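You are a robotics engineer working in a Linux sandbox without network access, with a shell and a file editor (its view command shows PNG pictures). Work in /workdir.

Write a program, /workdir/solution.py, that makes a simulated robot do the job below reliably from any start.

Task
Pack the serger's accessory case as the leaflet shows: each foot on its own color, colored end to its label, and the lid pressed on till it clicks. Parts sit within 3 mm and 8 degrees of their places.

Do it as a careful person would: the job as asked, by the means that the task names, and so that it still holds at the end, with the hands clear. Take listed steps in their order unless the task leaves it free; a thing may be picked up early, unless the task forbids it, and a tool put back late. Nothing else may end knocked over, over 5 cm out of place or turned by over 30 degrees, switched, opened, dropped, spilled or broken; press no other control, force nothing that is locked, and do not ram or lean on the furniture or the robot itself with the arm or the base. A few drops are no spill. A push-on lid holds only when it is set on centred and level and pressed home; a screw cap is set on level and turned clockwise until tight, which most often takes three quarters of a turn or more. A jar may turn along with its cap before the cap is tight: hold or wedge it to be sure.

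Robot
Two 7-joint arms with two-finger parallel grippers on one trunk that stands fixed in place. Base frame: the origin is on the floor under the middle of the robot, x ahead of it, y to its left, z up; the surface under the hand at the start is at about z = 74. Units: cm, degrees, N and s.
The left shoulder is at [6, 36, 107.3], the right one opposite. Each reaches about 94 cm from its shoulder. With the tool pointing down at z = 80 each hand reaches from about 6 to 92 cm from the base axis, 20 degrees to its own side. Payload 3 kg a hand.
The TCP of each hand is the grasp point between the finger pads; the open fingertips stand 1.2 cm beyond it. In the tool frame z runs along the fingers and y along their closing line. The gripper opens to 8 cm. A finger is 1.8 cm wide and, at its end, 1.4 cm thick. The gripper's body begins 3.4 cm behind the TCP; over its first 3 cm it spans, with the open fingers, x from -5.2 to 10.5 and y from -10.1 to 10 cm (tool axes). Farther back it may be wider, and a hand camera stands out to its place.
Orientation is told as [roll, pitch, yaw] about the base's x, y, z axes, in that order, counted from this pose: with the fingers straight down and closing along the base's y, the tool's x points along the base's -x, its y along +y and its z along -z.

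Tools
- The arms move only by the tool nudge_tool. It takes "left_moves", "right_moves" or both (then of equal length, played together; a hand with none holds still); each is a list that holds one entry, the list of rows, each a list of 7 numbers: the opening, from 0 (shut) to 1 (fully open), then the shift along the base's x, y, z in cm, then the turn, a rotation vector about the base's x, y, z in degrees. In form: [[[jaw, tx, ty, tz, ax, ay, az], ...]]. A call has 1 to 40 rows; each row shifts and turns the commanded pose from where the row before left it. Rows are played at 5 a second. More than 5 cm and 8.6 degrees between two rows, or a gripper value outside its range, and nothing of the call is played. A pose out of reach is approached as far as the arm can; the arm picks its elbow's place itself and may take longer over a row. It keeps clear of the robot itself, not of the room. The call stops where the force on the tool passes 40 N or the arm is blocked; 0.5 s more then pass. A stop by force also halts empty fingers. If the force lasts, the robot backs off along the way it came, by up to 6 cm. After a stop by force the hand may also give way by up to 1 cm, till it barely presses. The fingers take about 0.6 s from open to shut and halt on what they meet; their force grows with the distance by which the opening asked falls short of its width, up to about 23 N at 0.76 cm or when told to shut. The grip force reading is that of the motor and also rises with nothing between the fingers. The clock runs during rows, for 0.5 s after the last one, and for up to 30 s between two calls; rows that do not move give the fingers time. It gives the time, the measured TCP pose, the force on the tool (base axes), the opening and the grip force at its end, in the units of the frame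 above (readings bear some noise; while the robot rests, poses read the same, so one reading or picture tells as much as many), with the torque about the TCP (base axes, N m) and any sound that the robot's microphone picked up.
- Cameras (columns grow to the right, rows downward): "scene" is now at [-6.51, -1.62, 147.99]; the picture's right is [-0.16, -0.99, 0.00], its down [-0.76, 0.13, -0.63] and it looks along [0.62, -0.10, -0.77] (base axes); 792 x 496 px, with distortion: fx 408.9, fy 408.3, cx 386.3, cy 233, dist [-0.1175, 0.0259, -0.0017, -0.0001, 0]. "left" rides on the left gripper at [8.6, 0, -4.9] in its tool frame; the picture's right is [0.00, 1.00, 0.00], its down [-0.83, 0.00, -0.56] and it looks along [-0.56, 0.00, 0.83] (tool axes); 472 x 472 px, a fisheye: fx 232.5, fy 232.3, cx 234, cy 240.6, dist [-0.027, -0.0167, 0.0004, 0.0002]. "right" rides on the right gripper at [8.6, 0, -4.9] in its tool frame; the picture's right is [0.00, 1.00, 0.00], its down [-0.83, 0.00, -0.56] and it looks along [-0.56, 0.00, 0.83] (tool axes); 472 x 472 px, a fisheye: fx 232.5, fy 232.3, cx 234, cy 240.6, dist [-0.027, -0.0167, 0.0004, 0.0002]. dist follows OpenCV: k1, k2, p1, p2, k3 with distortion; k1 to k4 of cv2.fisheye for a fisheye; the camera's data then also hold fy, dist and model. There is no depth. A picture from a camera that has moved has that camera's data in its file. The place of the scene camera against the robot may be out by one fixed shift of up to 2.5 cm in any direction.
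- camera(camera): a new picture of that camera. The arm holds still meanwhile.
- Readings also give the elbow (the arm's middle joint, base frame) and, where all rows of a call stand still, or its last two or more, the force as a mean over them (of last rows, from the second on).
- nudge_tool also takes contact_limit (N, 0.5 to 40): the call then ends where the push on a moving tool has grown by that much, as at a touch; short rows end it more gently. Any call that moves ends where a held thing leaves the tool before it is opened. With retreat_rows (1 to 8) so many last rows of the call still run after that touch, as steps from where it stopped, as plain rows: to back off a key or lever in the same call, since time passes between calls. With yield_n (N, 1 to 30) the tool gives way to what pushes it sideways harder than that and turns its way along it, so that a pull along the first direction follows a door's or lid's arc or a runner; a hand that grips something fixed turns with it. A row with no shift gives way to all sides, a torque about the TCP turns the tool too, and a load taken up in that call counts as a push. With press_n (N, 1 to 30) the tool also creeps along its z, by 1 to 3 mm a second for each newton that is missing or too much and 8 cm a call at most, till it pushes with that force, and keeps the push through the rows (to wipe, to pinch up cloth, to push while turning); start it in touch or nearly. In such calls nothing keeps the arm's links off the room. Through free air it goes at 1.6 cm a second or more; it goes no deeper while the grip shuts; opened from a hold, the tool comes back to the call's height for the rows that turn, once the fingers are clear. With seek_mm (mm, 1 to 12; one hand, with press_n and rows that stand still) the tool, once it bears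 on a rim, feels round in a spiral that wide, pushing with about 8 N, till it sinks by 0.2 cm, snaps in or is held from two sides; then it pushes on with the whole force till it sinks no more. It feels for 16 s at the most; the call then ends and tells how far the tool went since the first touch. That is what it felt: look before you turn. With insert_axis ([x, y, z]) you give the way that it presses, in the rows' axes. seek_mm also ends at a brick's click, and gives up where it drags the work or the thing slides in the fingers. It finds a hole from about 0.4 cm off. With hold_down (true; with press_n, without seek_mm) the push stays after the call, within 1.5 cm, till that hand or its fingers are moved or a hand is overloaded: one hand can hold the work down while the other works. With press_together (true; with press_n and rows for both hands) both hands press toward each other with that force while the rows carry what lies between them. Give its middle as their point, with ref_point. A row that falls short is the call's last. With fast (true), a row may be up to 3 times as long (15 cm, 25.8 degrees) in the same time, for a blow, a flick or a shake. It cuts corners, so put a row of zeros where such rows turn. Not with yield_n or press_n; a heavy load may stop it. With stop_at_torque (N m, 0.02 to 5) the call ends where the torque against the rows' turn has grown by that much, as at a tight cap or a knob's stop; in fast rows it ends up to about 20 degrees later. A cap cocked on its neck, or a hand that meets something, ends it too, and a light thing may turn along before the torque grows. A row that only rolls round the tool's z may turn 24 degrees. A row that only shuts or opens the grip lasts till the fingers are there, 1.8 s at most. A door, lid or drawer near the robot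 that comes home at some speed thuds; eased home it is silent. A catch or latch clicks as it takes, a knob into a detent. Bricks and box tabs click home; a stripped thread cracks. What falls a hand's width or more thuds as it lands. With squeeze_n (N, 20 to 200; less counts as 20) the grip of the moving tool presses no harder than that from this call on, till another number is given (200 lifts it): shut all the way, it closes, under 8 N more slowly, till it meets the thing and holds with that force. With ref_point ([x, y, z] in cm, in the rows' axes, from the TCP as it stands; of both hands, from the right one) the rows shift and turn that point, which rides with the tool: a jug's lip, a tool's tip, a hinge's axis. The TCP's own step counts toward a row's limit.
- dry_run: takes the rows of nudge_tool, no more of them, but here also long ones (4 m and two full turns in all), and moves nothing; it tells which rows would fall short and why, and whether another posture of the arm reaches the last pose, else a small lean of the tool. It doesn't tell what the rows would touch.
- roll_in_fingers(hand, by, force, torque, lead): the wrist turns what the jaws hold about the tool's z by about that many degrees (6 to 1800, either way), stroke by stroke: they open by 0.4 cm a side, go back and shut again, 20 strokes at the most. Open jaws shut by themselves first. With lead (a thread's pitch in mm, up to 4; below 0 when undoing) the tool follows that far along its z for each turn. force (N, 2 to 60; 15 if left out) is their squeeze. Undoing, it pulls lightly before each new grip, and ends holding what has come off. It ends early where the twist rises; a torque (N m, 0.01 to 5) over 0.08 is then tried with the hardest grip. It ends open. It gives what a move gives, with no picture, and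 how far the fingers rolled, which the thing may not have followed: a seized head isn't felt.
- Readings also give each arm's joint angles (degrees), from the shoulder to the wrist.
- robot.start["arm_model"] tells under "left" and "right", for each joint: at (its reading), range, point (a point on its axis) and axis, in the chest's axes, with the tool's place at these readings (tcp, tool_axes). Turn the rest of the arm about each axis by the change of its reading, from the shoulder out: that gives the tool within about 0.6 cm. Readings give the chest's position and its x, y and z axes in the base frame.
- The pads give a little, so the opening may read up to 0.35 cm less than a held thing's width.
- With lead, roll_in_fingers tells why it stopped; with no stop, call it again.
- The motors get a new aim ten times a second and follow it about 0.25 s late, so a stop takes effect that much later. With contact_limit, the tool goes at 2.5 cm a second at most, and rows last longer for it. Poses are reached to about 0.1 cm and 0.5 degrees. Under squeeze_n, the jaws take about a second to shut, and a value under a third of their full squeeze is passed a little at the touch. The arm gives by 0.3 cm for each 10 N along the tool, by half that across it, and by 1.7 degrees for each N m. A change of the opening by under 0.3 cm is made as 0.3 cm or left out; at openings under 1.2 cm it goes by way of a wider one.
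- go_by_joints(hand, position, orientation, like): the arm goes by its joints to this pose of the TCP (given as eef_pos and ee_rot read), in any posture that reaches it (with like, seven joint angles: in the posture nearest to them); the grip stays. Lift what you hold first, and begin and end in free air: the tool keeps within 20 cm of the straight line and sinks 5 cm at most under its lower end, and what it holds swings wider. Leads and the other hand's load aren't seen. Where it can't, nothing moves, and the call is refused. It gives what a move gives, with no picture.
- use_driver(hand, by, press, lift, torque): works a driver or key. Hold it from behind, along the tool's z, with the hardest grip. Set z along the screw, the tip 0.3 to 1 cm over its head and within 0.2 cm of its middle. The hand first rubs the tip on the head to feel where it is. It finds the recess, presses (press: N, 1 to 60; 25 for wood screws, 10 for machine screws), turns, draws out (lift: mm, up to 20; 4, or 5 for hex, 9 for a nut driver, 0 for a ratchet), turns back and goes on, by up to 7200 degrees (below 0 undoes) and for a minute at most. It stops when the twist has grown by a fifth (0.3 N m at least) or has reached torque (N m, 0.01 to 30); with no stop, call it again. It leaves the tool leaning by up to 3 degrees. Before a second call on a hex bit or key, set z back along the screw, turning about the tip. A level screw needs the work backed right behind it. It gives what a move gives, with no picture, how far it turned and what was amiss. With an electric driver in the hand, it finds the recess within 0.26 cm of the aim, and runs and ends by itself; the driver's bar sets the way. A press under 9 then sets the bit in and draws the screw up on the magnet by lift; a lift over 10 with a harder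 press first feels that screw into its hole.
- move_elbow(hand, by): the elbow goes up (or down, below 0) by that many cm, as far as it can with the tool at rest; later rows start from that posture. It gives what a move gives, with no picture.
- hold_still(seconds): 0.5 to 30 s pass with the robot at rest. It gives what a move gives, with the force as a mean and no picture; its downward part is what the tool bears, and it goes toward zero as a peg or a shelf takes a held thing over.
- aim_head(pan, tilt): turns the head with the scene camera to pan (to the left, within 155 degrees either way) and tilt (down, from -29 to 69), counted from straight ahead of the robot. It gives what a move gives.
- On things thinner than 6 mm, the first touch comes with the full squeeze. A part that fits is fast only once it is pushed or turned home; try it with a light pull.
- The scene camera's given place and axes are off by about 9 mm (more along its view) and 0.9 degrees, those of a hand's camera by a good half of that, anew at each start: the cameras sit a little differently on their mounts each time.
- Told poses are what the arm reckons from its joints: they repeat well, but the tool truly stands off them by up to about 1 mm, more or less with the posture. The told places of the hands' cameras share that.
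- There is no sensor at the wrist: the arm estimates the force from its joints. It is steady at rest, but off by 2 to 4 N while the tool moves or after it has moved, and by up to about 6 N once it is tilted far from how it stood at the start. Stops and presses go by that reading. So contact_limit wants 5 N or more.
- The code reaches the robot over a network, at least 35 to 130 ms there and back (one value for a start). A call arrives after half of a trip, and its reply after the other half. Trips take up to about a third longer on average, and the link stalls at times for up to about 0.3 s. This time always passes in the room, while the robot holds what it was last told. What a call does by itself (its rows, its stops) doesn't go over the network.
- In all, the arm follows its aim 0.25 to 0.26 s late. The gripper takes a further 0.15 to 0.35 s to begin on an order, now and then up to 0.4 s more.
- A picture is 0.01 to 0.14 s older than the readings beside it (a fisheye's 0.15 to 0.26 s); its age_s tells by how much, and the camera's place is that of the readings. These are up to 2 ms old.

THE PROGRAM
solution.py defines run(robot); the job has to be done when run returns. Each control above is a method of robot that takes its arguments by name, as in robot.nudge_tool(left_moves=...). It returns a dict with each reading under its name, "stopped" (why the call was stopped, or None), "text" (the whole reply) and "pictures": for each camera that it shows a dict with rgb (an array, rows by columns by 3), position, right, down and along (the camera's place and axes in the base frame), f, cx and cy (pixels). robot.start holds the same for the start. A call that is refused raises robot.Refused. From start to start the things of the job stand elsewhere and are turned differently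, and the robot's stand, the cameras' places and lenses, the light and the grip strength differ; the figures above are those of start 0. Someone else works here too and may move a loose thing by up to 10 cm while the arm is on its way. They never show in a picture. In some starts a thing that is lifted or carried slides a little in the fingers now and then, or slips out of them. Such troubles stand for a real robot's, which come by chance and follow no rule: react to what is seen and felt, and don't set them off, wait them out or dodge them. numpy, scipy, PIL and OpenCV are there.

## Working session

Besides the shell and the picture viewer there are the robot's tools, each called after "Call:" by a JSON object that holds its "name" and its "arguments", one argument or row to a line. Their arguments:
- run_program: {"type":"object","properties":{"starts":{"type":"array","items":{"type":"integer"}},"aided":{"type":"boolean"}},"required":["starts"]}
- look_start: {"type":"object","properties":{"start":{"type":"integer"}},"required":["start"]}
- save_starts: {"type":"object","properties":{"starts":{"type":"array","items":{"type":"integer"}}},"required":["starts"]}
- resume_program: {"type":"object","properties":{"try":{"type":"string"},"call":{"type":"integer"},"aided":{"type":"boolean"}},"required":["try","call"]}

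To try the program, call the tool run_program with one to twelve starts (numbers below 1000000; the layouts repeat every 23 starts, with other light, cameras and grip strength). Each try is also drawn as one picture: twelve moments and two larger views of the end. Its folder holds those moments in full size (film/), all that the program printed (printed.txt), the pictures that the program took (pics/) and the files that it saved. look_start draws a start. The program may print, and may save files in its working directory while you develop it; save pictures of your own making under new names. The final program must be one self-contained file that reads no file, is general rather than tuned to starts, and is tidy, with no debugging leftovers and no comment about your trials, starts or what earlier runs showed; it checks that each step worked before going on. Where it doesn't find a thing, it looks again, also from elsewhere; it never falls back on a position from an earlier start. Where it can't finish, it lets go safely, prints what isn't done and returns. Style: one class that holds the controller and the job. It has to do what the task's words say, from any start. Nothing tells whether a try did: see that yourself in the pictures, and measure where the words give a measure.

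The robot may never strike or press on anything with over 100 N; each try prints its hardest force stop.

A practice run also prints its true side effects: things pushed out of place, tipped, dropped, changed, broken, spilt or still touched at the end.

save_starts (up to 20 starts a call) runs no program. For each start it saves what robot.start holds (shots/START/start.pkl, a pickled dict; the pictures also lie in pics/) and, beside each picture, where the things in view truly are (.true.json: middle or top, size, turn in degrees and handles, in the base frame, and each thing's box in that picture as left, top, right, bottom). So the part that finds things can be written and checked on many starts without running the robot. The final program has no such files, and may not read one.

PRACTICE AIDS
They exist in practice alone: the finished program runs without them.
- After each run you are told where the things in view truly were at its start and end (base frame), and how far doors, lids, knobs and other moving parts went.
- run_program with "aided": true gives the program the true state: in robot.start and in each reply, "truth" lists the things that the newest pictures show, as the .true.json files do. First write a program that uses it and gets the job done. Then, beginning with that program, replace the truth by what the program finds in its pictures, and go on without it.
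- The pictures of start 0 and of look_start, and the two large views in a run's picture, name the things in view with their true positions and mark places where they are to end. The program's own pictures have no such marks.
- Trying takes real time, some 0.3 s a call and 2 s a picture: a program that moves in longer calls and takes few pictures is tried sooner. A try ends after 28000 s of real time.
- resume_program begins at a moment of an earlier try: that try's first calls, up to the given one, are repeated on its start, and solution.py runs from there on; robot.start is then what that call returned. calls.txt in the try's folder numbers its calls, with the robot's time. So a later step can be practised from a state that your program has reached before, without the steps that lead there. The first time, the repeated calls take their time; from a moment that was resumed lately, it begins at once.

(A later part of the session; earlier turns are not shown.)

```bash
cd /workdir && wc -l src/*.py dev/tail.py && ls runs | tail -30
```

```text
  166 src/a_geometry.py
   91 src/b_models.py
  387 src/c_vision.py
  297 src/d_planning.py
  520 src/e_packer.py
  119 dev/tail.py
 1580 total
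017_start1
017_start10
017_start11
017_start13
017_start22
017_start4
017_start7
017_start9
018_start0
018_start1
018_start10
018_start2
018_start3
018_start4
018_start5
018_start6
018_start7
018_start8
019_start12
019_start13
019_start14
019_start15
019_start16
019_start17
019_start18
019_start19
019_start20
019_start21
019_start22
019_start9
```

```bash
cd /workdir && cat src/e_packer.py
```

```text
# ----------------------------------------------------------------------------------------------- the job

ATTEMPTS = 12
ROUNDS = 3
# Roll, pitch and yaw of the views from which a hand's camera is calibrated.
CALIBRATION_VIEWS = [(0, 0, 70), (25, 0, 20), (-22, 0, 20), (0, 22, -40), (0, -18, -80), (0, 0, -140), (0, 0, 0)]
# Places to look at, from the mat's middle, so that all of the work area is seen.
SURVEY = [(15, -30), (-3, -30), (-24, -30), (-24, -8), (15, -8), (15, 14), (15, 38), (-3, 38), (-24, 38), (-24, 14), (-3, 14)]
# Places, along and across a seat, at which a load is tried one after the other.
PROBES = [(0, 0), (0.14, 0), (-0.14, 0), (0, 0.12), (0, -0.12), (0.3, 0), (-0.3, 0),
          (0.14, 0.12), (-0.14, 0.12), (-0.14, -0.12), (0.14, -0.12)]


class Packer:
    """Finds the parts, seats them one by one and presses the lid on. A step that fails raises RuntimeError."""

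    def __init__(self, robot):
        self.robot, self.reading, self.hand = robot, robot.start, 'right'
        self.hands = {}
        for hand in SIDES:
            told = view_of(robot.start['pictures'][hand], MOUNT, USUAL_TINT).tool
            self.hands[hand] = Record(mount=MOUNT, tint=USUAL_TINT, opening=8.0, aim=told,
                                      offset=told[:3, 3] - robot.start[hand + '_eef_pos'])
        self.mat = self.case = self.leaflet = self.load = self.trouble = None
        self.poses, self.packed, self.sounds, self.failures = {}, set(), [], 0
        self.on_side, self.upset = set(), False

    # What is known

    @property
    def arm(self):
        return self.hands[self.hand]

    def tool(self):
        turn = Rotation.from_euler('xyz', self.reading[self.hand + '_ee_rot'], degrees=True).as_rotvec(degrees=True)
        return pose_of(self.reading[self.hand + '_eef_pos'] + self.arm.offset, turn) @ upright(0.0)

    def width(self):
        return self.reading[self.hand + '_grip_width']

    def push(self):
        return self.reading.get(self.hand + '_mean force', self.reading[self.hand + '_wrist_force'])[2]

    def supports(self):
        return [(MAT, self.mat), (CASE_BLOCK, self.case)]

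    def seat(self, thing):
        return self.case @ thing.seat

    def case_model(self):
        return case_with(tuple(sorted(self.packed)))

    def loose(self, thing=None):
        """The things that are not packed, except for one of them, each with its pose."""
        return [(THINGS[name], pose) for name, pose in self.poses.items() if THINGS[name] is not thing]

    def placed(self):
        return [(THINGS[name].model, self.seat(THINGS[name])) for name in self.packed]

    def obstacles(self, thing=None):
        if self.mat is None:
            return []
        leaflet = (LEAFLET_ROW, self.mat) if self.leaflet is None else (LEAFLET, self.leaflet)
        return [*self.supports(), (SURROUNDS, self.mat), leaflet, *self.placed(),
                *[(other.model, pose) for other, pose in self.loose(thing)]]

    def uncluttered(self, view, thing=None):
        """The view without the leaflet and the loose things other than this one."""
        leaflet = [] if self.leaflet is None else [(LEAFLET, self.leaflet)]
        return screened(view, [(other.outline, pose) for other, pose in self.loose(thing)] + leaflet)

    def cleared(self, view, thing):
        """The view without anything that is known and might pass for this thing."""
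        view = screened(self.uncluttered(view, thing), self.placed())
        return screened(view, [(CASE_BLOCK, self.case)]) if thing is LID else against_case(view, self.case)

    # Moving

    def rows(self, path):
        shifts, turns = change(np.concatenate([self.arm.aim[None], path[:-1]]), path)
        return {self.hand + '_moves': [np.c_[np.full(len(path), self.arm.opening / 8), shifts, turns].tolist()]}

    def play(self, path, still=0, **options):
        """Moves along a path and then rests for some rows. Tells whether nothing stopped the hand."""
        path = np.concatenate([path, path[-1:].repeat(still, 0)])
        for start in range(0, len(path), 40):
            self.reading = self.robot.nudge_tool(**self.rows(path[start:start + 40]), **options)
            self.arm.aim = path[:start + 40][-1]
            shift, turn = change(self.arm.aim, self.tool())
            stopped = self.reading['stopped'] or 'out of reach' in self.reading['text'] or norm(shift) > 2.5 or norm(turn) > 6
            if stopped:
                self.arm.aim = self.tool()
            if self.reading.get('heard'):
                self.sounds.append(self.reading['heard'])
            if self.load and self.width() < 0.4:
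                self.poses[self.load.thing.name], self.load = self.tool() @ self.load.held, None
                raise RuntimeError('it slipped from the fingers')
            if stopped:
                return False
        return True

    def glide(self, goal, still=0, **options):
        return self.play(between(self.hand, self.arm.aim, goal), still, **options)

    def rise(self, height):
        self.glide(backed_off(self.arm.aim, height))

    def travel(self, goal, still=0):
        """Goes round all obstacles to a pose. After a long rest there, the aim is drawn toward what the arm reads."""
        thing = self.load and self.load.thing
        path = route(self.hand, self.arm.aim, goal, self.arm.opening or self.width(), self.load, self.obstacles(thing))
        if path is None or not self.play(path, still):
            raise RuntimeError('the way is blocked')
        if still > 2:
            self.arm.aim = moved(goal, *[0.4 * error for error in change(goal, self.tool())])

    def set_jaws(self, opening):
        self.arm.opening = min(opening, 8)
        self.play(self.arm.aim[None])

    def park(self):
        self.travel(upright(0.0, place=PARKING[self.hand]))

    def use(self, hand):
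        if hand != self.hand:
            self.park()
            self.hand = hand

    def can_follow(self, *goals):
        legs = [between(self.hand, a, b) for a, b in zip((self.arm.aim, *goals), goals)]
        try:
            reply = self.robot.dry_run(**self.rows(np.concatenate([leg[(len(leg) - 1) % 5::5] for leg in legs])))
        except self.robot.Refused:
            return False
        return not any(key.endswith('would fall short') for key in reply)

    # Looking

    def picture(self):
        return view_of(self.robot.camera(camera=self.hand)['pictures'][self.hand], self.arm.mount, self.arm.tint)

    def look(self):
        view = self.picture()
        return screened(view if self.mat is None else without_floor(view, self.mat), fingers(view.tool, self.width()))

    def face(self, point, distance, grasp=None):
        """Turns a camera on a point. It does so from a pose like the grasp, if one is given, so that the camera's errors
        cancel when the thing is put down; otherwise with whichever hand has it easier."""
        if not self.load:
            if grasp is None and (norm((point - shoulder(self.hand))[:2]) > 80 or point[1] * SIDES[self.hand] < -12):
                self.use(min(SIDES, key=lambda hand: norm(point - shoulder(hand))))
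            self.arm.opening = 8.0
        like, likeness = (self.arm.aim, 1) if grasp is None else (grasp, 3)
        goal = outlook(self.hand, like, likeness, point, distance + 4 * bool(self.load), self.obstacles())
        if goal is None:
            raise RuntimeError('there is no view of it')
        self.travel(goal, still=1 if distance > 20 else 3)

    def look_at(self, point, distance):
        self.face(point, distance)
        return self.look()

    def look_two_ways(self):
        """Views from where the hand is and, if there is room, from a quarter turn round."""
        views, side = [self.look()], side_view(self.hand, self.arm.aim, self.obstacles())
        if side is not None:
            self.travel(side, still=2)
            views.append(self.look())
        return views

    def get_bearings(self):
        """Finds the case and the mat roughly, from high up with both hands."""
        self.mat = None
        for forward, height in ((48, 100), (56, 104), (42, 104)):
            views = []
            for hand, side in SIDES.items():
                self.hand = hand
                self.glide(upright(0.0, place=(forward, 21 * side, height)), still=1)
                views.append(self.look())
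            self.case = find_case(CASE, views)
            if self.case is not None:
                self.mat = find_mat(views, self.case[:3, 3])
                self.hand = 'left'
                self.use('right')
                return
        raise RuntimeError('the case is not to be seen')

    def calibrate_camera(self):
        """Finds where the camera of the hand in use sits on it, and its colour cast, from views of the case."""
        views, middle, side = [], carry(self.case, Z * 2), SIDES[self.hand]
        back, up = combinations(range(0, 25, 2), range(0, 9, 2))
        shifts = np.outer(back, unit((shoulder(self.hand) - middle) * (1, 1, 0))) + np.outer(up, Z)
        for roll, pitch, yaw in CALIBRATION_VIEWS:
            tool = upright(heading(middle - shoulder(self.hand)) + yaw * side, pitch, roll * side)
            tools = pose_of(shifts + middle - carry(tool @ MOUNT, Z * 21)) @ tool
            usable = np.isfinite(strain(self.hand, tools, 70)) & (hand_room(tools, 8, self.obstacles()) > 1.5)
            usable &= tools[:, 2, 3] > TABLE_TOP + 9.5
            if usable.any():
                self.travel(tools[np.where(usable, back + up, np.inf).argmin()], still=2)
                views.append(self.look())
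        mount, case = calibrate(views, self.arm.mount, self.case)
        if len(views) < 5 or min(sharpness(CASE, case, view) for view in views) < 0.3:
            raise RuntimeError('the views of the case do not agree')
        self.arm.mount, self.arm.tint, self.case = mount, self.arm.tint + tint_of(views, case), case

    def survey(self):
        """Looks over the work area and notes where the mat, the leaflet and all loose things are."""
        places = carry(self.mat, [(x, y, 1) for x, y in SURVEY])
        views = [self.look_at(place, 24) for place in places[::1 if self.hand == 'right' else -1]]
        self.mat = find_mat(views, self.mat[:3, 3])
        self.leaflet = find_leaflet(views, self.mat)
        self.poses = {}
        for thing in sorted(THINGS.values(), key=lambda thing: -thing.model.high[0]):
            if thing.name not in self.packed:
                self.note(thing, spot(thing, [self.cleared(view, thing) for view in views], self.mat, self.supports()))

    def note(self, thing, sighting):
        """Keeps a sighting if it is convincing, and tells whether it is."""
        convincing = sighting is not None and sighting.worth > thing.least_worth
        if convincing:
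            self.poses[thing.name] = sighting.pose
        return convincing

    def find_case_again(self):
        for distance in (26, 32):
            view = self.look_at(self.case[:3, 3], distance)
            case = find_case(self.case_model(), [view])
            if case is not None and self.refit_case(self.uncluttered(view), case) is not None:
                return
        raise RuntimeError('the case is not to be seen')

    def refit_case(self, view, guess):
        """The case's pose as one view has it, which also becomes its noted place; None if it is not near the guess."""
        case = fit(self.case_model(), guess, [view], (0.5, 0.5, 0.1, 0.4, 0.4, 3), reaches=(10, 7, 5, 3, 2, 2))
        if sharpness(self.case_model(), case, view) < 0.4:
            return None
        self.case = pose_of(np.r_[case[:2, 3], self.case[2, 3]], Z * heading(case[:3, 0]))
        return case

    def take_stock(self):
        """After a failed step, makes sure of the case's place, and now and then of everything else."""
        if self.upset:
            self.find_case_again()
            if self.failures % 3 == 2:
                self.survey()
            self.upset = False

    def hunt(self, thing):
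        """Finds a thing again: first round where it last was, then everywhere. A part that is nowhere to be seen can
        only be in its own pocket, where its colour does not stand out."""
        last = self.poses.pop(thing.name, None)
        if last is not None:
            view = self.look_at(np.r_[last[:2, 3], TABLE_TOP + 1.5], 24)
            if self.note(thing, spot(thing, [self.cleared(view, thing)], self.mat, self.supports())):
                return
        self.find_case_again()
        self.survey()
        if thing.name not in self.poses:
            if thing is LID:
                raise RuntimeError('the lid is not to be seen')
            self.poses[thing.name] = self.seat(thing)

    def sight(self, thing, views):
        """Notes how a thing lies near its noted place, and tells whether the last view shows it there."""
        views = [self.cleared(view, thing) for view in views]
        mark = carry(self.poses[thing.name], thing.model.skin[thing.model.paint == thing.mark].mean(0))
        near = [place for place, area in patches(views[0], thing.mark, mark[2]) if area > 0.4 and norm(place - mark) < 3.5]
        sighting = locate(altered(thing, rests=[(thing.rests[1][0], 0)]) if thing.name in self.on_side else thing,
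                          near[0] if near else mark, views, self.supports())
        last, _ = support(thing.model, sighting.pose[None], views[-1], evidence_maps(thing.model, views[-1]))
        return last[0] > thing.least_worth / 3 and self.note(thing, sighting)

    def measure_load(self):
        """Measures, in one picture, the case and how the load sits in the fingers. Returns the tool's goal, or None
        if the case has been moved."""
        view, thing = self.picture(), self.load.thing
        loaded = view.tool @ self.load.held
        behind = screened(view, [(thing.outline, loaded), *fingers(view.tool, self.width())])
        case = self.refit_case(self.uncluttered(behind, thing), self.case)
        if case is None:
            return None
        self.load.held = inv(view.tool) @ fit(thing.outline, loaded, [view], (0.01, 0.15, 0.01, 0.05, 0.05, 0.05))
        seat = case @ thing.seat
        return pose_of((*seat[:2, 3], self.case[2, 3] + thing.seat[2, 3]), Z * heading(seat[:3, 0])) @ inv(self.load.held)

    def look_into_case(self):
        """Two views, with their cameras set right by the case that they show."""
        views = self.look_two_ways()
        cases = [self.refit_case(self.uncluttered(view), self.case) for view in views]
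        if any(case is None for case in cases):
            raise RuntimeError('the case has been moved')
        return [altered(view, camera=self.case @ inv(case) @ view.camera) for view, case in zip(views, cases)]

    def check_seat(self, thing, views):
        """Lists a part as packed if it is seen in its seat, else notes how it seems to lie. Returns what was found."""
        found = fit_at_seat(thing, self.seat(thing), views)
        if found.seated:
            self.packed.add(thing.name)
            self.poses.pop(thing.name, None)
        else:
            self.packed.discard(thing.name)
            self.poses[thing.name] = found.pose
        return found

    def look_at_seat(self, thing):
        self.face(middle_of(thing.model, self.seat(thing)), 15)
        return self.check_seat(thing, self.look_into_case())

    def inspect(self):
        """Looks into both halves of the case, and more closely at any packed part that does not seem seated."""
        self.take_stock()
        for x in (-6, 6):
            self.face(carry(self.case, (x, 0, 2)), 15)
            views = self.look_into_case()
            for thing in PARTS:
                if thing.name in self.packed and thing.seat[0, 3] * x > 0 and not self.check_seat(thing, views).seated:
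                    self.look_at_seat(thing)
        return True

    # Handling

    def choose_plan(self, thing):
        """The best plan that the arm can follow, or None. Its hand is taken into use."""
        for plan in plans(thing, self.poses[thing.name], self.seat(thing), self.supports(), self.obstacles(thing),
                          self.hand, self.arm.aim, self.failures):
            self.use(plan.hand)
            above = backed_off(plan.grasp, APPROACH)
            if self.can_follow(above, plan.grasp, above, moved(plan.goal, thing.hover * Z), plan.goal):
                return plan
        return None

    def hover(self, plan, still=0):
        if plan is None:
            raise RuntimeError('there is no way to grip it')
        self.arm.opening = plan.opening
        self.travel(backed_off(plan.grasp, APPROACH), still)
        return plan

    def approach(self, thing):
        """Brings a hand over the thing, looking thrice on the way. Returns the plan, or None if it must begin anew."""
        plan = self.choose_plan(thing)
        self.face(carry(self.poses[thing.name], Z * thing.grip_height), 15, plan and plan.grasp)
        views, hand = self.look_two_ways(), self.hand
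        for last in (False, True):
            if not self.sight(thing, views):
                return self.hunt(thing)
            plan = self.choose_plan(thing)
            if self.hand != hand:
                return None
            self.hover(plan, still=0 if last else 3)
            if not last:
                views.append(self.look())
        return plan

    def pick(self, plan):
        if not self.glide(plan.grasp, still=3, contact_limit=10):
            raise RuntimeError('the fingers met something')
        thing, held = plan.thing, inv(self.tool()) @ plan.grasp @ plan.held
        held[:3, :3], held[1, 3] = plan.held[:3, :3], plan.held[1, 3]
        self.set_jaws(0)
        missed = self.width() < 0.6 or plan.direct and abs(self.width() - plan.width) > 0.45
        if plan.direct and not missed and not thing.upright_widths[0] < self.width() < thing.upright_widths[1]:
            self.on_side.add(thing.name)
        elif not missed:
            self.load = Record(thing=thing, held=held)
            self.on_side.discard(thing.name)
            return self.rise(APPROACH)
        self.set_jaws(plan.opening)
        raise RuntimeError('it does not sit in the fingers as it should')

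    def let_go(self, play):
        self.poses[self.load.thing.name], self.load = self.tool() @ self.load.held, None
        self.set_jaws(self.width() + play)
        self.rise(APPROACH)

    def set_down(self, goal=None):
        """Puts the load down on a free place."""
        thing = self.load.thing
        if goal is None:
            goal = resting_place(self.hand, thing, self.load.held, min(self.width() + 1.5, 8), self.arm.aim[:3, 3],
                                 self.seat(thing), self.supports(), self.obstacles(thing))
        if goal is None:
            raise RuntimeError('there is no free place')
        self.travel(moved(goal, thing.hover * Z))
        self.glide(goal, contact_limit=8)
        self.let_go(1.5)

    def press(self, goal, height):
        """Slowly takes the aim to a height over the goal. Returns the height at which the tool stays."""
        heights = np.linspace(self.arm.aim[2, 3] - goal[2, 3], height, 5)[1:]
        self.play(moved(goal, np.outer(heights, Z)), still=2)
        return self.tool()[2, 3] - goal[2, 3]

    def bring_over_seat(self):
        """Carries the load over its seat and returns the tool's pose for seating it."""
        thing = self.load.thing
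        for _ in range(3):
            self.travel(moved(self.seat(thing) @ inv(self.load.held), thing.hover * Z), still=3)
            goal = self.measure_load()
            if goal is None:
                self.find_case_again()
            elif norm((goal - self.arm.aim)[:2, 3]) < 1:
                return goal
        raise RuntimeError('its place is not to be made out')

    def lower_into_seat(self, goal):
        """Feels lightly for the seat round the goal, then presses the load to the seat's floor. Returns the tool's
        pose there."""
        depth = self.load.thing.depth
        for offset in PROBES:
            trial = moved(goal, (goal @ self.load.held)[:3, :2] @ offset)
            above = moved(trial, (depth + 0.5) * Z)
            if not self.glide(above, still=2, contact_limit=10):
                break
            if self.press(trial, depth - 0.3) < depth - 0.2 and self.press_home(trial):
                return trial
            self.glide(above)
        raise RuntimeError('it does not go into its place')

    def press_home(self, goal):
        """Presses the load to the floor of its seat, and the lid on till it clicks. Tells whether it went home."""
        self.sounds = []
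        down = self.press(goal, -0.35) < 0.4 * self.load.thing.depth
        if self.load.thing is not LID:
            return down
        while down and not self.sounds and self.push() < 31 and self.arm.aim[2, 3] > goal[2, 3] - 2.2:
            self.press(goal, self.arm.aim[2, 3] - goal[2, 3] - 0.2)
        return bool(self.sounds)

    def reach_for(self, thing):
        """Brings a hand over a thing that is not yet packed. Returns the plan, or None if that has to begin anew."""
        if thing.name not in self.poses:
            return self.hunt(thing)
        away = middle_of(thing.model, self.poses[thing.name]) - middle_of(thing.model, self.seat(thing))
        if thing is not LID and norm(away) < 1.3:
            found = self.look_at_seat(thing)
            if found.seated:
                return None
            if found.distinct:
                return self.hover(self.choose_plan(thing))
        return self.approach(thing)

    def put_in(self, thing):
        goal = self.lower_into_seat(self.bring_over_seat())
        self.press(goal, self.tool()[2, 3] - goal[2, 3] - 0.05)
        self.let_go(1.5 if thing is LID else 0.55)
        self.set_jaws(8)
        if thing is LID:
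            self.packed.add(thing.name)
        else:
            self.check_seat(thing, self.look_into_case())

    def attempt(self, thing):
        """One go at seating a thing, or at putting it where the next go can. Tells whether it is seated."""
        self.take_stock()
        plan = self.reach_for(thing)
        if plan is not None:
            self.pick(plan)
            if plan.direct:
                self.put_in(thing)
            else:
                self.set_down(plan.goal)
        return thing.name in self.packed

    # The job

    def get_clear(self):
        """Gets the hand up and empty, however a failed step has left it."""
        if self.arm.aim[2, 3] < CRUISE - 2:
            self.rise(CRUISE - self.arm.aim[2, 3])
        if self.load:
            self.rise(2)
            self.set_down()

    def persist(self, step, *arguments):
        """Repeats a step till it tells that it is done or the attempts are used up. Tells whether it is done."""
        self.failures = 0
        for _ in range(ATTEMPTS):
            try:
                self.get_clear()
                if step(*arguments):
                    return True
            except (RuntimeError, self.robot.Refused) as trouble:
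                self.trouble, self.failures, self.upset = trouble, self.failures + 1, True
        return False

    def set_up(self):
        self.get_bearings()
        self.calibrate_camera()
        self.use('left')
        self.calibrate_camera()
        self.survey()
        self.upset = False
        return True

    def pack(self):
        """Seats the parts in the leaflet's order and, once all are seen in their places, the lid."""
        for _ in range(ROUNDS):
            for thing in PARTS:
                if thing.name not in self.packed:
                    self.persist(self.attempt, thing)
            if self.persist(self.inspect) and len(self.packed) == len(PARTS) and self.persist(self.attempt, LID):
                return

    def withdraw(self):
        self.park()
        return True

    def do_job(self):
        if self.persist(self.set_up):
            self.pack()
        self.persist(self.withdraw)
        missing = [name for name in THINGS if name not in self.packed]
        print(f'Not done: {", ".join(missing)} (last trouble: {self.trouble}).' if missing else 'The case is packed and shut.')


def run(robot):
    Packer(robot).do_job()
```

```bash
cd /workdir && cat src/a_geometry.py src/b_models.py
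```

```text
"""Packs the serger's accessory case and presses its lid on.

Everything is found in the hand cameras' pictures. Lengths are in cm, angles in degrees, and a pose is a
4 x 4 matrix in the base frame.
"""
from functools import lru_cache
from itertools import islice, product
from types import SimpleNamespace as Record

import cv2
import numpy as np
from numpy.linalg import inv, norm
from scipy.spatial import ConvexHull
from scipy.spatial.transform import Rotation

# ---------------------------------------------------------------------------------------------- geometry

X, Y, Z = np.eye(3)


def unit(vector):
    return vector / (norm(vector, axis=-1, keepdims=True) + 1e-12)


def altered(record, **changes):
    return Record(**{**vars(record), **changes})


def pose_of(place=(0, 0, 0), turn=(0, 0, 0)):
    """Poses from places and rotation vectors; either may be a stack."""
    place, turn = np.broadcast_arrays(np.asarray(place, float), np.asarray(turn, float))
    pose = np.zeros(place.shape[:-1] + (4, 4))
    pose[..., :3, :3] = Rotation.from_rotvec(turn.copy(), degrees=True).as_matrix()
    pose[..., :3, 3], pose[..., 3, 3] = place, 1
    return pose


def pose_from_axes(x, y, z, place):
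    return np.vstack([np.column_stack([x, y, z, place]), [0, 0, 0, 1]])


def moved(pose, shift=(0, 0, 0), turn=(0, 0, 0)):
    """The pose, shifted and turned about its own origin, both in base axes."""
    return pose_of(pose[..., :3, 3] + shift, turn) @ pose_of(-pose[..., :3, 3]) @ pose


def change(old, new):
    """The shift and the turn that take one pose to another."""
    turn = Rotation.from_matrix(new[..., :3, :3] @ np.swapaxes(old[..., :3, :3], -1, -2))
    return new[..., :3, 3] - old[..., :3, 3], turn.as_rotvec(degrees=True)


def carry(pose, points):
    return np.asarray(points) @ np.swapaxes(pose[..., :3, :3], -1, -2) + (
        pose[:3, 3] if pose.ndim == 2 else pose[:, None, :3, 3])


def heading(vector):
    return np.degrees(np.arctan2(vector[..., 1], vector[..., 0]))


def angle(a, b):
    return np.degrees(np.arccos(np.clip((unit(a) * unit(b)).sum(-1), -1, 1)))


def turn_between(a, b):
    """The shortest turn that takes one direction to another."""
    return unit(np.cross(a, b)) * angle(a, b)[..., None]


def combinations(*choices):
    return np.array(list(product(*choices)), float).T


def box(material, xs, ys, zs):
    """A solid: its material and two rings of corners. A single number is a half width."""
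    xs, ys, zs = [(-span, span) if np.isscalar(span) else span for span in (xs, ys, zs)]
    ring = [(xs[0], ys[0]), (xs[1], ys[0]), (xs[1], ys[1]), (xs[0], ys[1])]
    return material, np.array([[(x, y, z) for x, y in ring] for z in zs], float)


def slab(material, *ends):
    """A solid between two level rectangles, each given as (xs, ys, z)."""
    return material, np.array([box(material, xs, ys, (z, z))[1][0] for xs, ys, z in ends])


def cone(material, axis, centre, span, radii, sides=12):
    turns = np.arange(sides) * 2 * np.pi / sides
    ring = np.outer(np.cos(turns), np.roll(axis, 1)) + np.outer(np.sin(turns), np.roll(axis, 2))
    return material, np.array([centre + axis * end + ring * radius for end, radius in zip(span, radii)])


def shape(*solids, spacing=0.2):
    """A model made of convex solids, with points spread along their edges and over their faces."""
    planes, edges, tangents, skin = [], [], [], []
    for index, (_, rings) in enumerate(solids):
        hull = ConvexHull(rings.reshape(-1, 3))
        planes.append(np.unique(hull.equations.round(5) + 0.0, axis=0))
        for a, b in zip(np.vstack([*rings, rings[0]]), np.vstack([*np.roll(rings, 1, axis=1), rings[1]])):
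            count = int(norm(b - a) / spacing + 0.7)
            edges += [a + (b - a) * (i + 0.5) / count for i in range(count)]
            tangents += [unit(b - a)] * count
        for (a, b, c), plane in zip(hull.points[hull.simplices], hull.equations):
            area = norm(np.cross(b - a, c - a)) / 2
            count = int(area / (1.6 * spacing) ** 2) + 1
            shares = (np.outer(np.arange(count), (0.7549, 0.5698)) + 1 / 3) % 1
            shares = np.where(shares.sum(1, keepdims=True) > 1, 1 - shares, shares)
            skin += [(*point, *plane[:3] * area / count, index) for point in a + shares @ [b - a, c - a]]
    single = np.unique(np.round(np.array(edges) / 0.05 + 0.013), axis=0, return_index=True)[1]
    counts = [len(faces) for faces in planes]
    corners, skin = np.vstack([rings.reshape(-1, 3) for _, rings in solids]), np.array(skin)
    model = Record(solids=solids, planes=np.vstack(planes), first=np.cumsum([0] + counts[:-1]),
                   owner=np.repeat(range(len(solids)), counts), materials=np.array([m for m, _ in solids]),
                   edges=np.array(edges)[single], tangents=np.array(tangents)[single], corners=corners,
                   low=corners.min(0), high=corners.max(0), exposure={})
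    outside = clearance(model, np.eye(4), skin[:, :3] + 0.005 * unit(skin[:, 3:6])) > 0
    skin = skin[outside]
    model.skin, model.facets, model.paint = skin[:, :3], skin[:, 3:6], model.materials[skin[:, 6].astype(int)]
    return model


def middle_of(model, pose):
    return carry(pose, (model.low + model.high) / 2)


def cast(model, pose, eyes, rays):
    """For each ray from its eye: how far it goes to the model (inf if it misses), and the face it meets."""
    normals = model.planes[:, :3] @ pose[:3, :3].T
    slope = normals @ rays.T + 1e-12
    reach = -(normals @ np.atleast_2d(eyes - pose[:3, 3]).T + model.planes[:, 3:]) / slope
    entering = np.where(slope < 0, reach, -np.inf)
    enter = np.maximum.reduceat(entering, model.first)
    leave = np.minimum.reduceat(np.where(slope > 0, reach, np.inf), model.first)
    enter[(enter > leave) | (enter < 0)] = np.inf
    return enter.min(0), np.where(model.owner[:, None] == enter.argmin(0), entering, -np.inf).argmax(0)


def clearance(model, pose, points):
    """How far points lie outside the model, face by face (below 0 inside it)."""
    heights = carry(inv(pose), points) @ model.planes[:, :3].T + model.planes[:, 3]
    return np.maximum.reduceat(heights, model.first, axis=-1).min(-1)


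def exposed(model, direction):
    """Which of the model's face points can be seen from a direction in its own axes."""
    if direction not in model.exposure:
        way = unit(np.array(direction, float))
        model.exposure[direction] = cast(model, np.eye(4), model.skin + 200 * way, -way[None])[0] > 199.8
    return model.exposure[direction]


def ground_under(supports, points):
    """The height of the table, or of the highest support, under each point."""
    heights = np.full(points.shape[:-1], TABLE_TOP)
    for model, pose in supports:
        over = (abs(carry(inv(pose), points)[..., :2]) < model.high[:2]).all(-1)
        heights[over] = np.maximum(heights[over], pose[2, 3] + model.high[2])
    return heights


def settled(model, poses, supports):
    """The poses, raised or lowered till the model touches what is under it."""
    points = carry(poses, model.edges[::3])
    gaps = (points[..., 2] - ground_under(supports, points)).min(-1)
    return moved(poses, np.multiply.outer(max(model.low[2], 0) - gaps, Z))

# ------------------------------------------------------------------------------------------------ models

TABLE_TOP = 74.0
MAT = shape(box('mat', 15, 38, (0, 0.9)), spacing=1.0)
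FOOT_COLOURS = ['red', 'blue', 'yellow', 'green', 'purple', 'orange']
FOOT_PLACES = dict(zip(FOOT_COLOURS, np.linspace(-9.5, 9.5, 6)))
RECESSES = [((-10.6, -5.9), (0.55, 3.15)), ((-5.9, -3.7), (1.16, 2.54)), ((-1.19, 4.81), (0.95, 2.75)),
            ((7.48, 9.58), (0.8, 2.9)), ((-10.6, -3.6), (4.65, 6.05)), ((-3.6, -0.8), (4.35, 6.35)),
            ((2.53, 8.13), (4.65, 6.05)), ((8.13, 9.53), (4.05, 6.65))]
CASE = shape(box('wood', 12.35, 7.77, (0, 1.2)), box('wood', 11.8, 7.2, (1.2, 1.99)),
             *[box('felt', xs, ys, (1.99, 2)) for xs, ys in RECESSES],
             *[box(colour, (x - 1, x + 1), (-5.27, -0.67), (1.99, 2)) for colour, x in FOOT_PLACES.items()],
             *[box('white', (x - 1.71, x + 1.71), (-6.78, -5.56), (1.99, 2)) for x in FOOT_PLACES.values()], spacing=0.4)


def foot(colour, top, trim):
    """A presser foot along x: a steel sole, the coloured block at -x and two walls that end in steel."""
    solids = [box('steel', 2.18, 0.87, (0.05, 0.22)), box(colour, (-2.09, -0.35), 0.87, (0.22, top))]
    for side in (-1, 1):
        solids += [box(colour, (-0.35, 0.85), (0.61 * side, 0.89 * side), (0.22, 1.04)),
                   box('steel', (0.85, 2.07), (0.57 * side, 0.83 * side), (0.22, 1.19))]
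    trims = {'wheel': [cone('steel', Z, X * -1.27, (top, top + 0.32), (0.48, 0.48))],
             'roller': [box('steel', (-1.45, -1.0), 0.65, (top, top + 0.16))],
             'wires': [box('steel', (-1.87, -0.47), ys, (top, top + 0.07)) for ys in ((-0.33, -0.23), (0.23, 0.33))]}
    return shape(*solids, *trims[trim])


def part(name, model, mark, seat, turn=0, **special):
    """A part with the material that marks it and its pose in the case. Its grips are places along it, best first; its
    rests are the rolls at which it can lie, each with the doubt about it; its spins are turns that leave it alike.
    Where a part on its side looks much the same, the jaws' reading tells the two apart."""
    usual = Record(name=name, model=model, outline=model, mark=mark, seat=pose_of(seat, Z * turn),
                   depth=0.5, hover=3.2, grips=(0, 0.3, -0.3), grip_height=0.75, tilt=12, spins=(0,), least_worth=1.5,
                   rests=[(0, 0), (90, 0.3), (-90, 0.3), (180, 1)], upright_widths=(0, 8))
    return altered(usual, **special)


THIMBLE = shape(*[cone('brass', Z, 0, span, radii) for span, radii in [
    ((0, 0.3), (0.98, 0.86)), ((0.3, 1.77), (0.86, 0.75)), ((1.77, 2.08), (0.75, 0.53)), ((2.08, 2.2), (0.53, 0.15))]])
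NEEDLE_CASE = shape(box('pink', 2.85, 0.76, (0.08, 1.45)))
OIL = shape(box('cream', (-3.28, 1.08), 1.15, (0.08, 1.65)), box('print', (-2.57, 0.44), 0.8, (1.65, 1.7)),
            cone('red', X, Z * 0.85, (1.08, 1.98), (0.56, 0.56)), cone('red', X, Z * 0.85, (1.98, 3.35), (0.33, 0.17)))
INSERTER = shape(box('black', (-3.4, 2.22), 0.6, (0, 1.22)), box('black', (2.22, 3.38), 1.17, (0, 1.38)),
                 *[box('dot', (2.66, 2.94), ys, (1.38, 1.4)) for ys in ((-0.54, -0.26), (0.26, 0.54))])
BRUSH = shape(box('white', (-4.8, 2.25), 0.59, (0, 1.21)), box('steel', (2.25, 3.14), 0.72, (0, 1.25)),
              box('black', (3.14, 4.76), 0.84, (0.03, 1.16)))

# In the leaflet's order.
PARTS = [part(name + ' foot', foot(colour, top, trim), colour, (FOOT_PLACES[colour], -2.97, 1.5), 90)
         for name, colour, top, trim in [('piping', 'yellow', 1.34, 'wires'), ('elastic', 'blue', 1.22, 'roller'),
                                         ('blind hem', 'red', 1.18, 'wheel'), ('cording', 'orange', 1.47, 'wires'),
                                         ('ruffle', 'purple', 1.38, 'roller'), ('beading', 'green', 1.3, 'wheel')]] + [
    part('thimble', THIMBLE, 'brass', (8.53, 1.85, 1.5), 90, grips=(0,), spins=range(0, 360, 30), rests=[(0, 0), (96, -0.25)],
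         upright_widths=(0, 1.71)),
    part('needle case', NEEDLE_CASE, 'pink', (1.81, 1.85, 1.5), grips=(0, 0.4, -0.4, 1.7, -1.7), spins=(0, 180),
         rests=[(0, 0), (90, 9)], upright_widths=(1.47, 8)),
    part('oil bottle', OIL, 'cream', (-7.15, 1.85, 1.5), grips=(-0.45, -1.2, -2.2)),
    part('needle inserter', INSERTER, 'black', (6.03, 5.35, 1.5), grips=(0.3, -0.3, 0.8, -1.2, -2.3),
         rests=[(0, 0), (90, 0.3), (-90, 0.3), (180, 0.3)]),
    part('looper brush', BRUSH, 'white', (-5.7, 5.35, 1.5), grips=(0.9, 0.3, -1, -2.4, -3.5, 3.6), rests=[(0, 0), (90, 0.3)])]

FINGER = shape(box('black', 0.9, (0, 1.4), (-0.5, 1.22)), slab('steel', (1.1, (2.0, 3.3), -2.2), (0.9, (0.3, 1.4), -0.5)),
               box('steel', 1.1, (1.6, 3.3), (-3.4, -2.2)), spacing=0.4)
HAND = shape(box('hand', 2.4, 10.1, (-10.5, -3.4)), box('hand', (-5.2, -2.4), 2, (-7.8, -3.8)),
             box('hand', (7.5, 11), 1.5, (-7.8, -4.3)), box('hand', (2.4, 7.5), 1.5, (-9, -7)),
             cone('hand', Z, 0, (-26, -10.5), (4.5, 4.5)), cone('hand', Z, 0, (-16, -12), (10, 10)), spacing=1.3)
KNOB = box('knob', 2.72, 0.75, (3.6, 5.57))
LID = part('lid', shape(box('clear', 12.15, 7.55, (0, 3.6)), KNOB, spacing=0.5), 'knob', (0, 0, 1.2), outline=shape(KNOB),
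           depth=0.8, hover=4.2, grips=(0,), grip_height=4.3, tilt=2, spins=(0, 180), least_worth=15, rests=[(0, 0)])
THINGS = {thing.name: thing for thing in [*PARTS, LID]}
CASE_BLOCK = shape(box('wood', 12.35, 7.77, (0, 2)), spacing=1.0)
LEAFLET = shape(slab('white', ((0, 19.3), 21, 0), ((9.5, 9.8), 21, 26.5)), spacing=1.0)
LEAFLET_FOOT = shape(slab('white', ((0, 0.1), 21, 0), ((1.1, 1.2), 21, 3)), box('bare', (-2.5, 0), 24, (-0.01, 0)),
                     box('bare', (0, 5), (-25, -22), (-0.01, 0)), box('bare', (0, 5), (22, 25), (-0.01, 0)), spacing=0.6)
# Round the mat: the corners of the work area, which begins at the table's edge, what lies beyond it on either side,
# and every place where the leaflet might stand.
WORK_AREA = np.array([(-41.5, -46), (30, 60)])
SURROUNDS = shape(box('bare', 60, (62, 70), (0, 80)), box('bare', 60, (-70, -44), (0, 8)), spacing=10)
LEAFLET_ROW = shape(slab('white', ((17, 37), 45, 0), ((26.5, 27.5), 45, 26.5)), spacing=10)


@lru_cache(maxsize=2)
def case_with(names):
    """The case with these parts in their seats."""
    parts = [(material, carry(THINGS[name].seat, rings)) for name in names for material, rings in THINGS[name].model.solids]
    return shape(*CASE.solids, *parts, spacing=0.4)


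def fingers(tool, opening):
    return [(FINGER, tool @ pose_of(turn=Z * turn) @ pose_of(Y * opening / 2)) for turn in (0, 180)]
```

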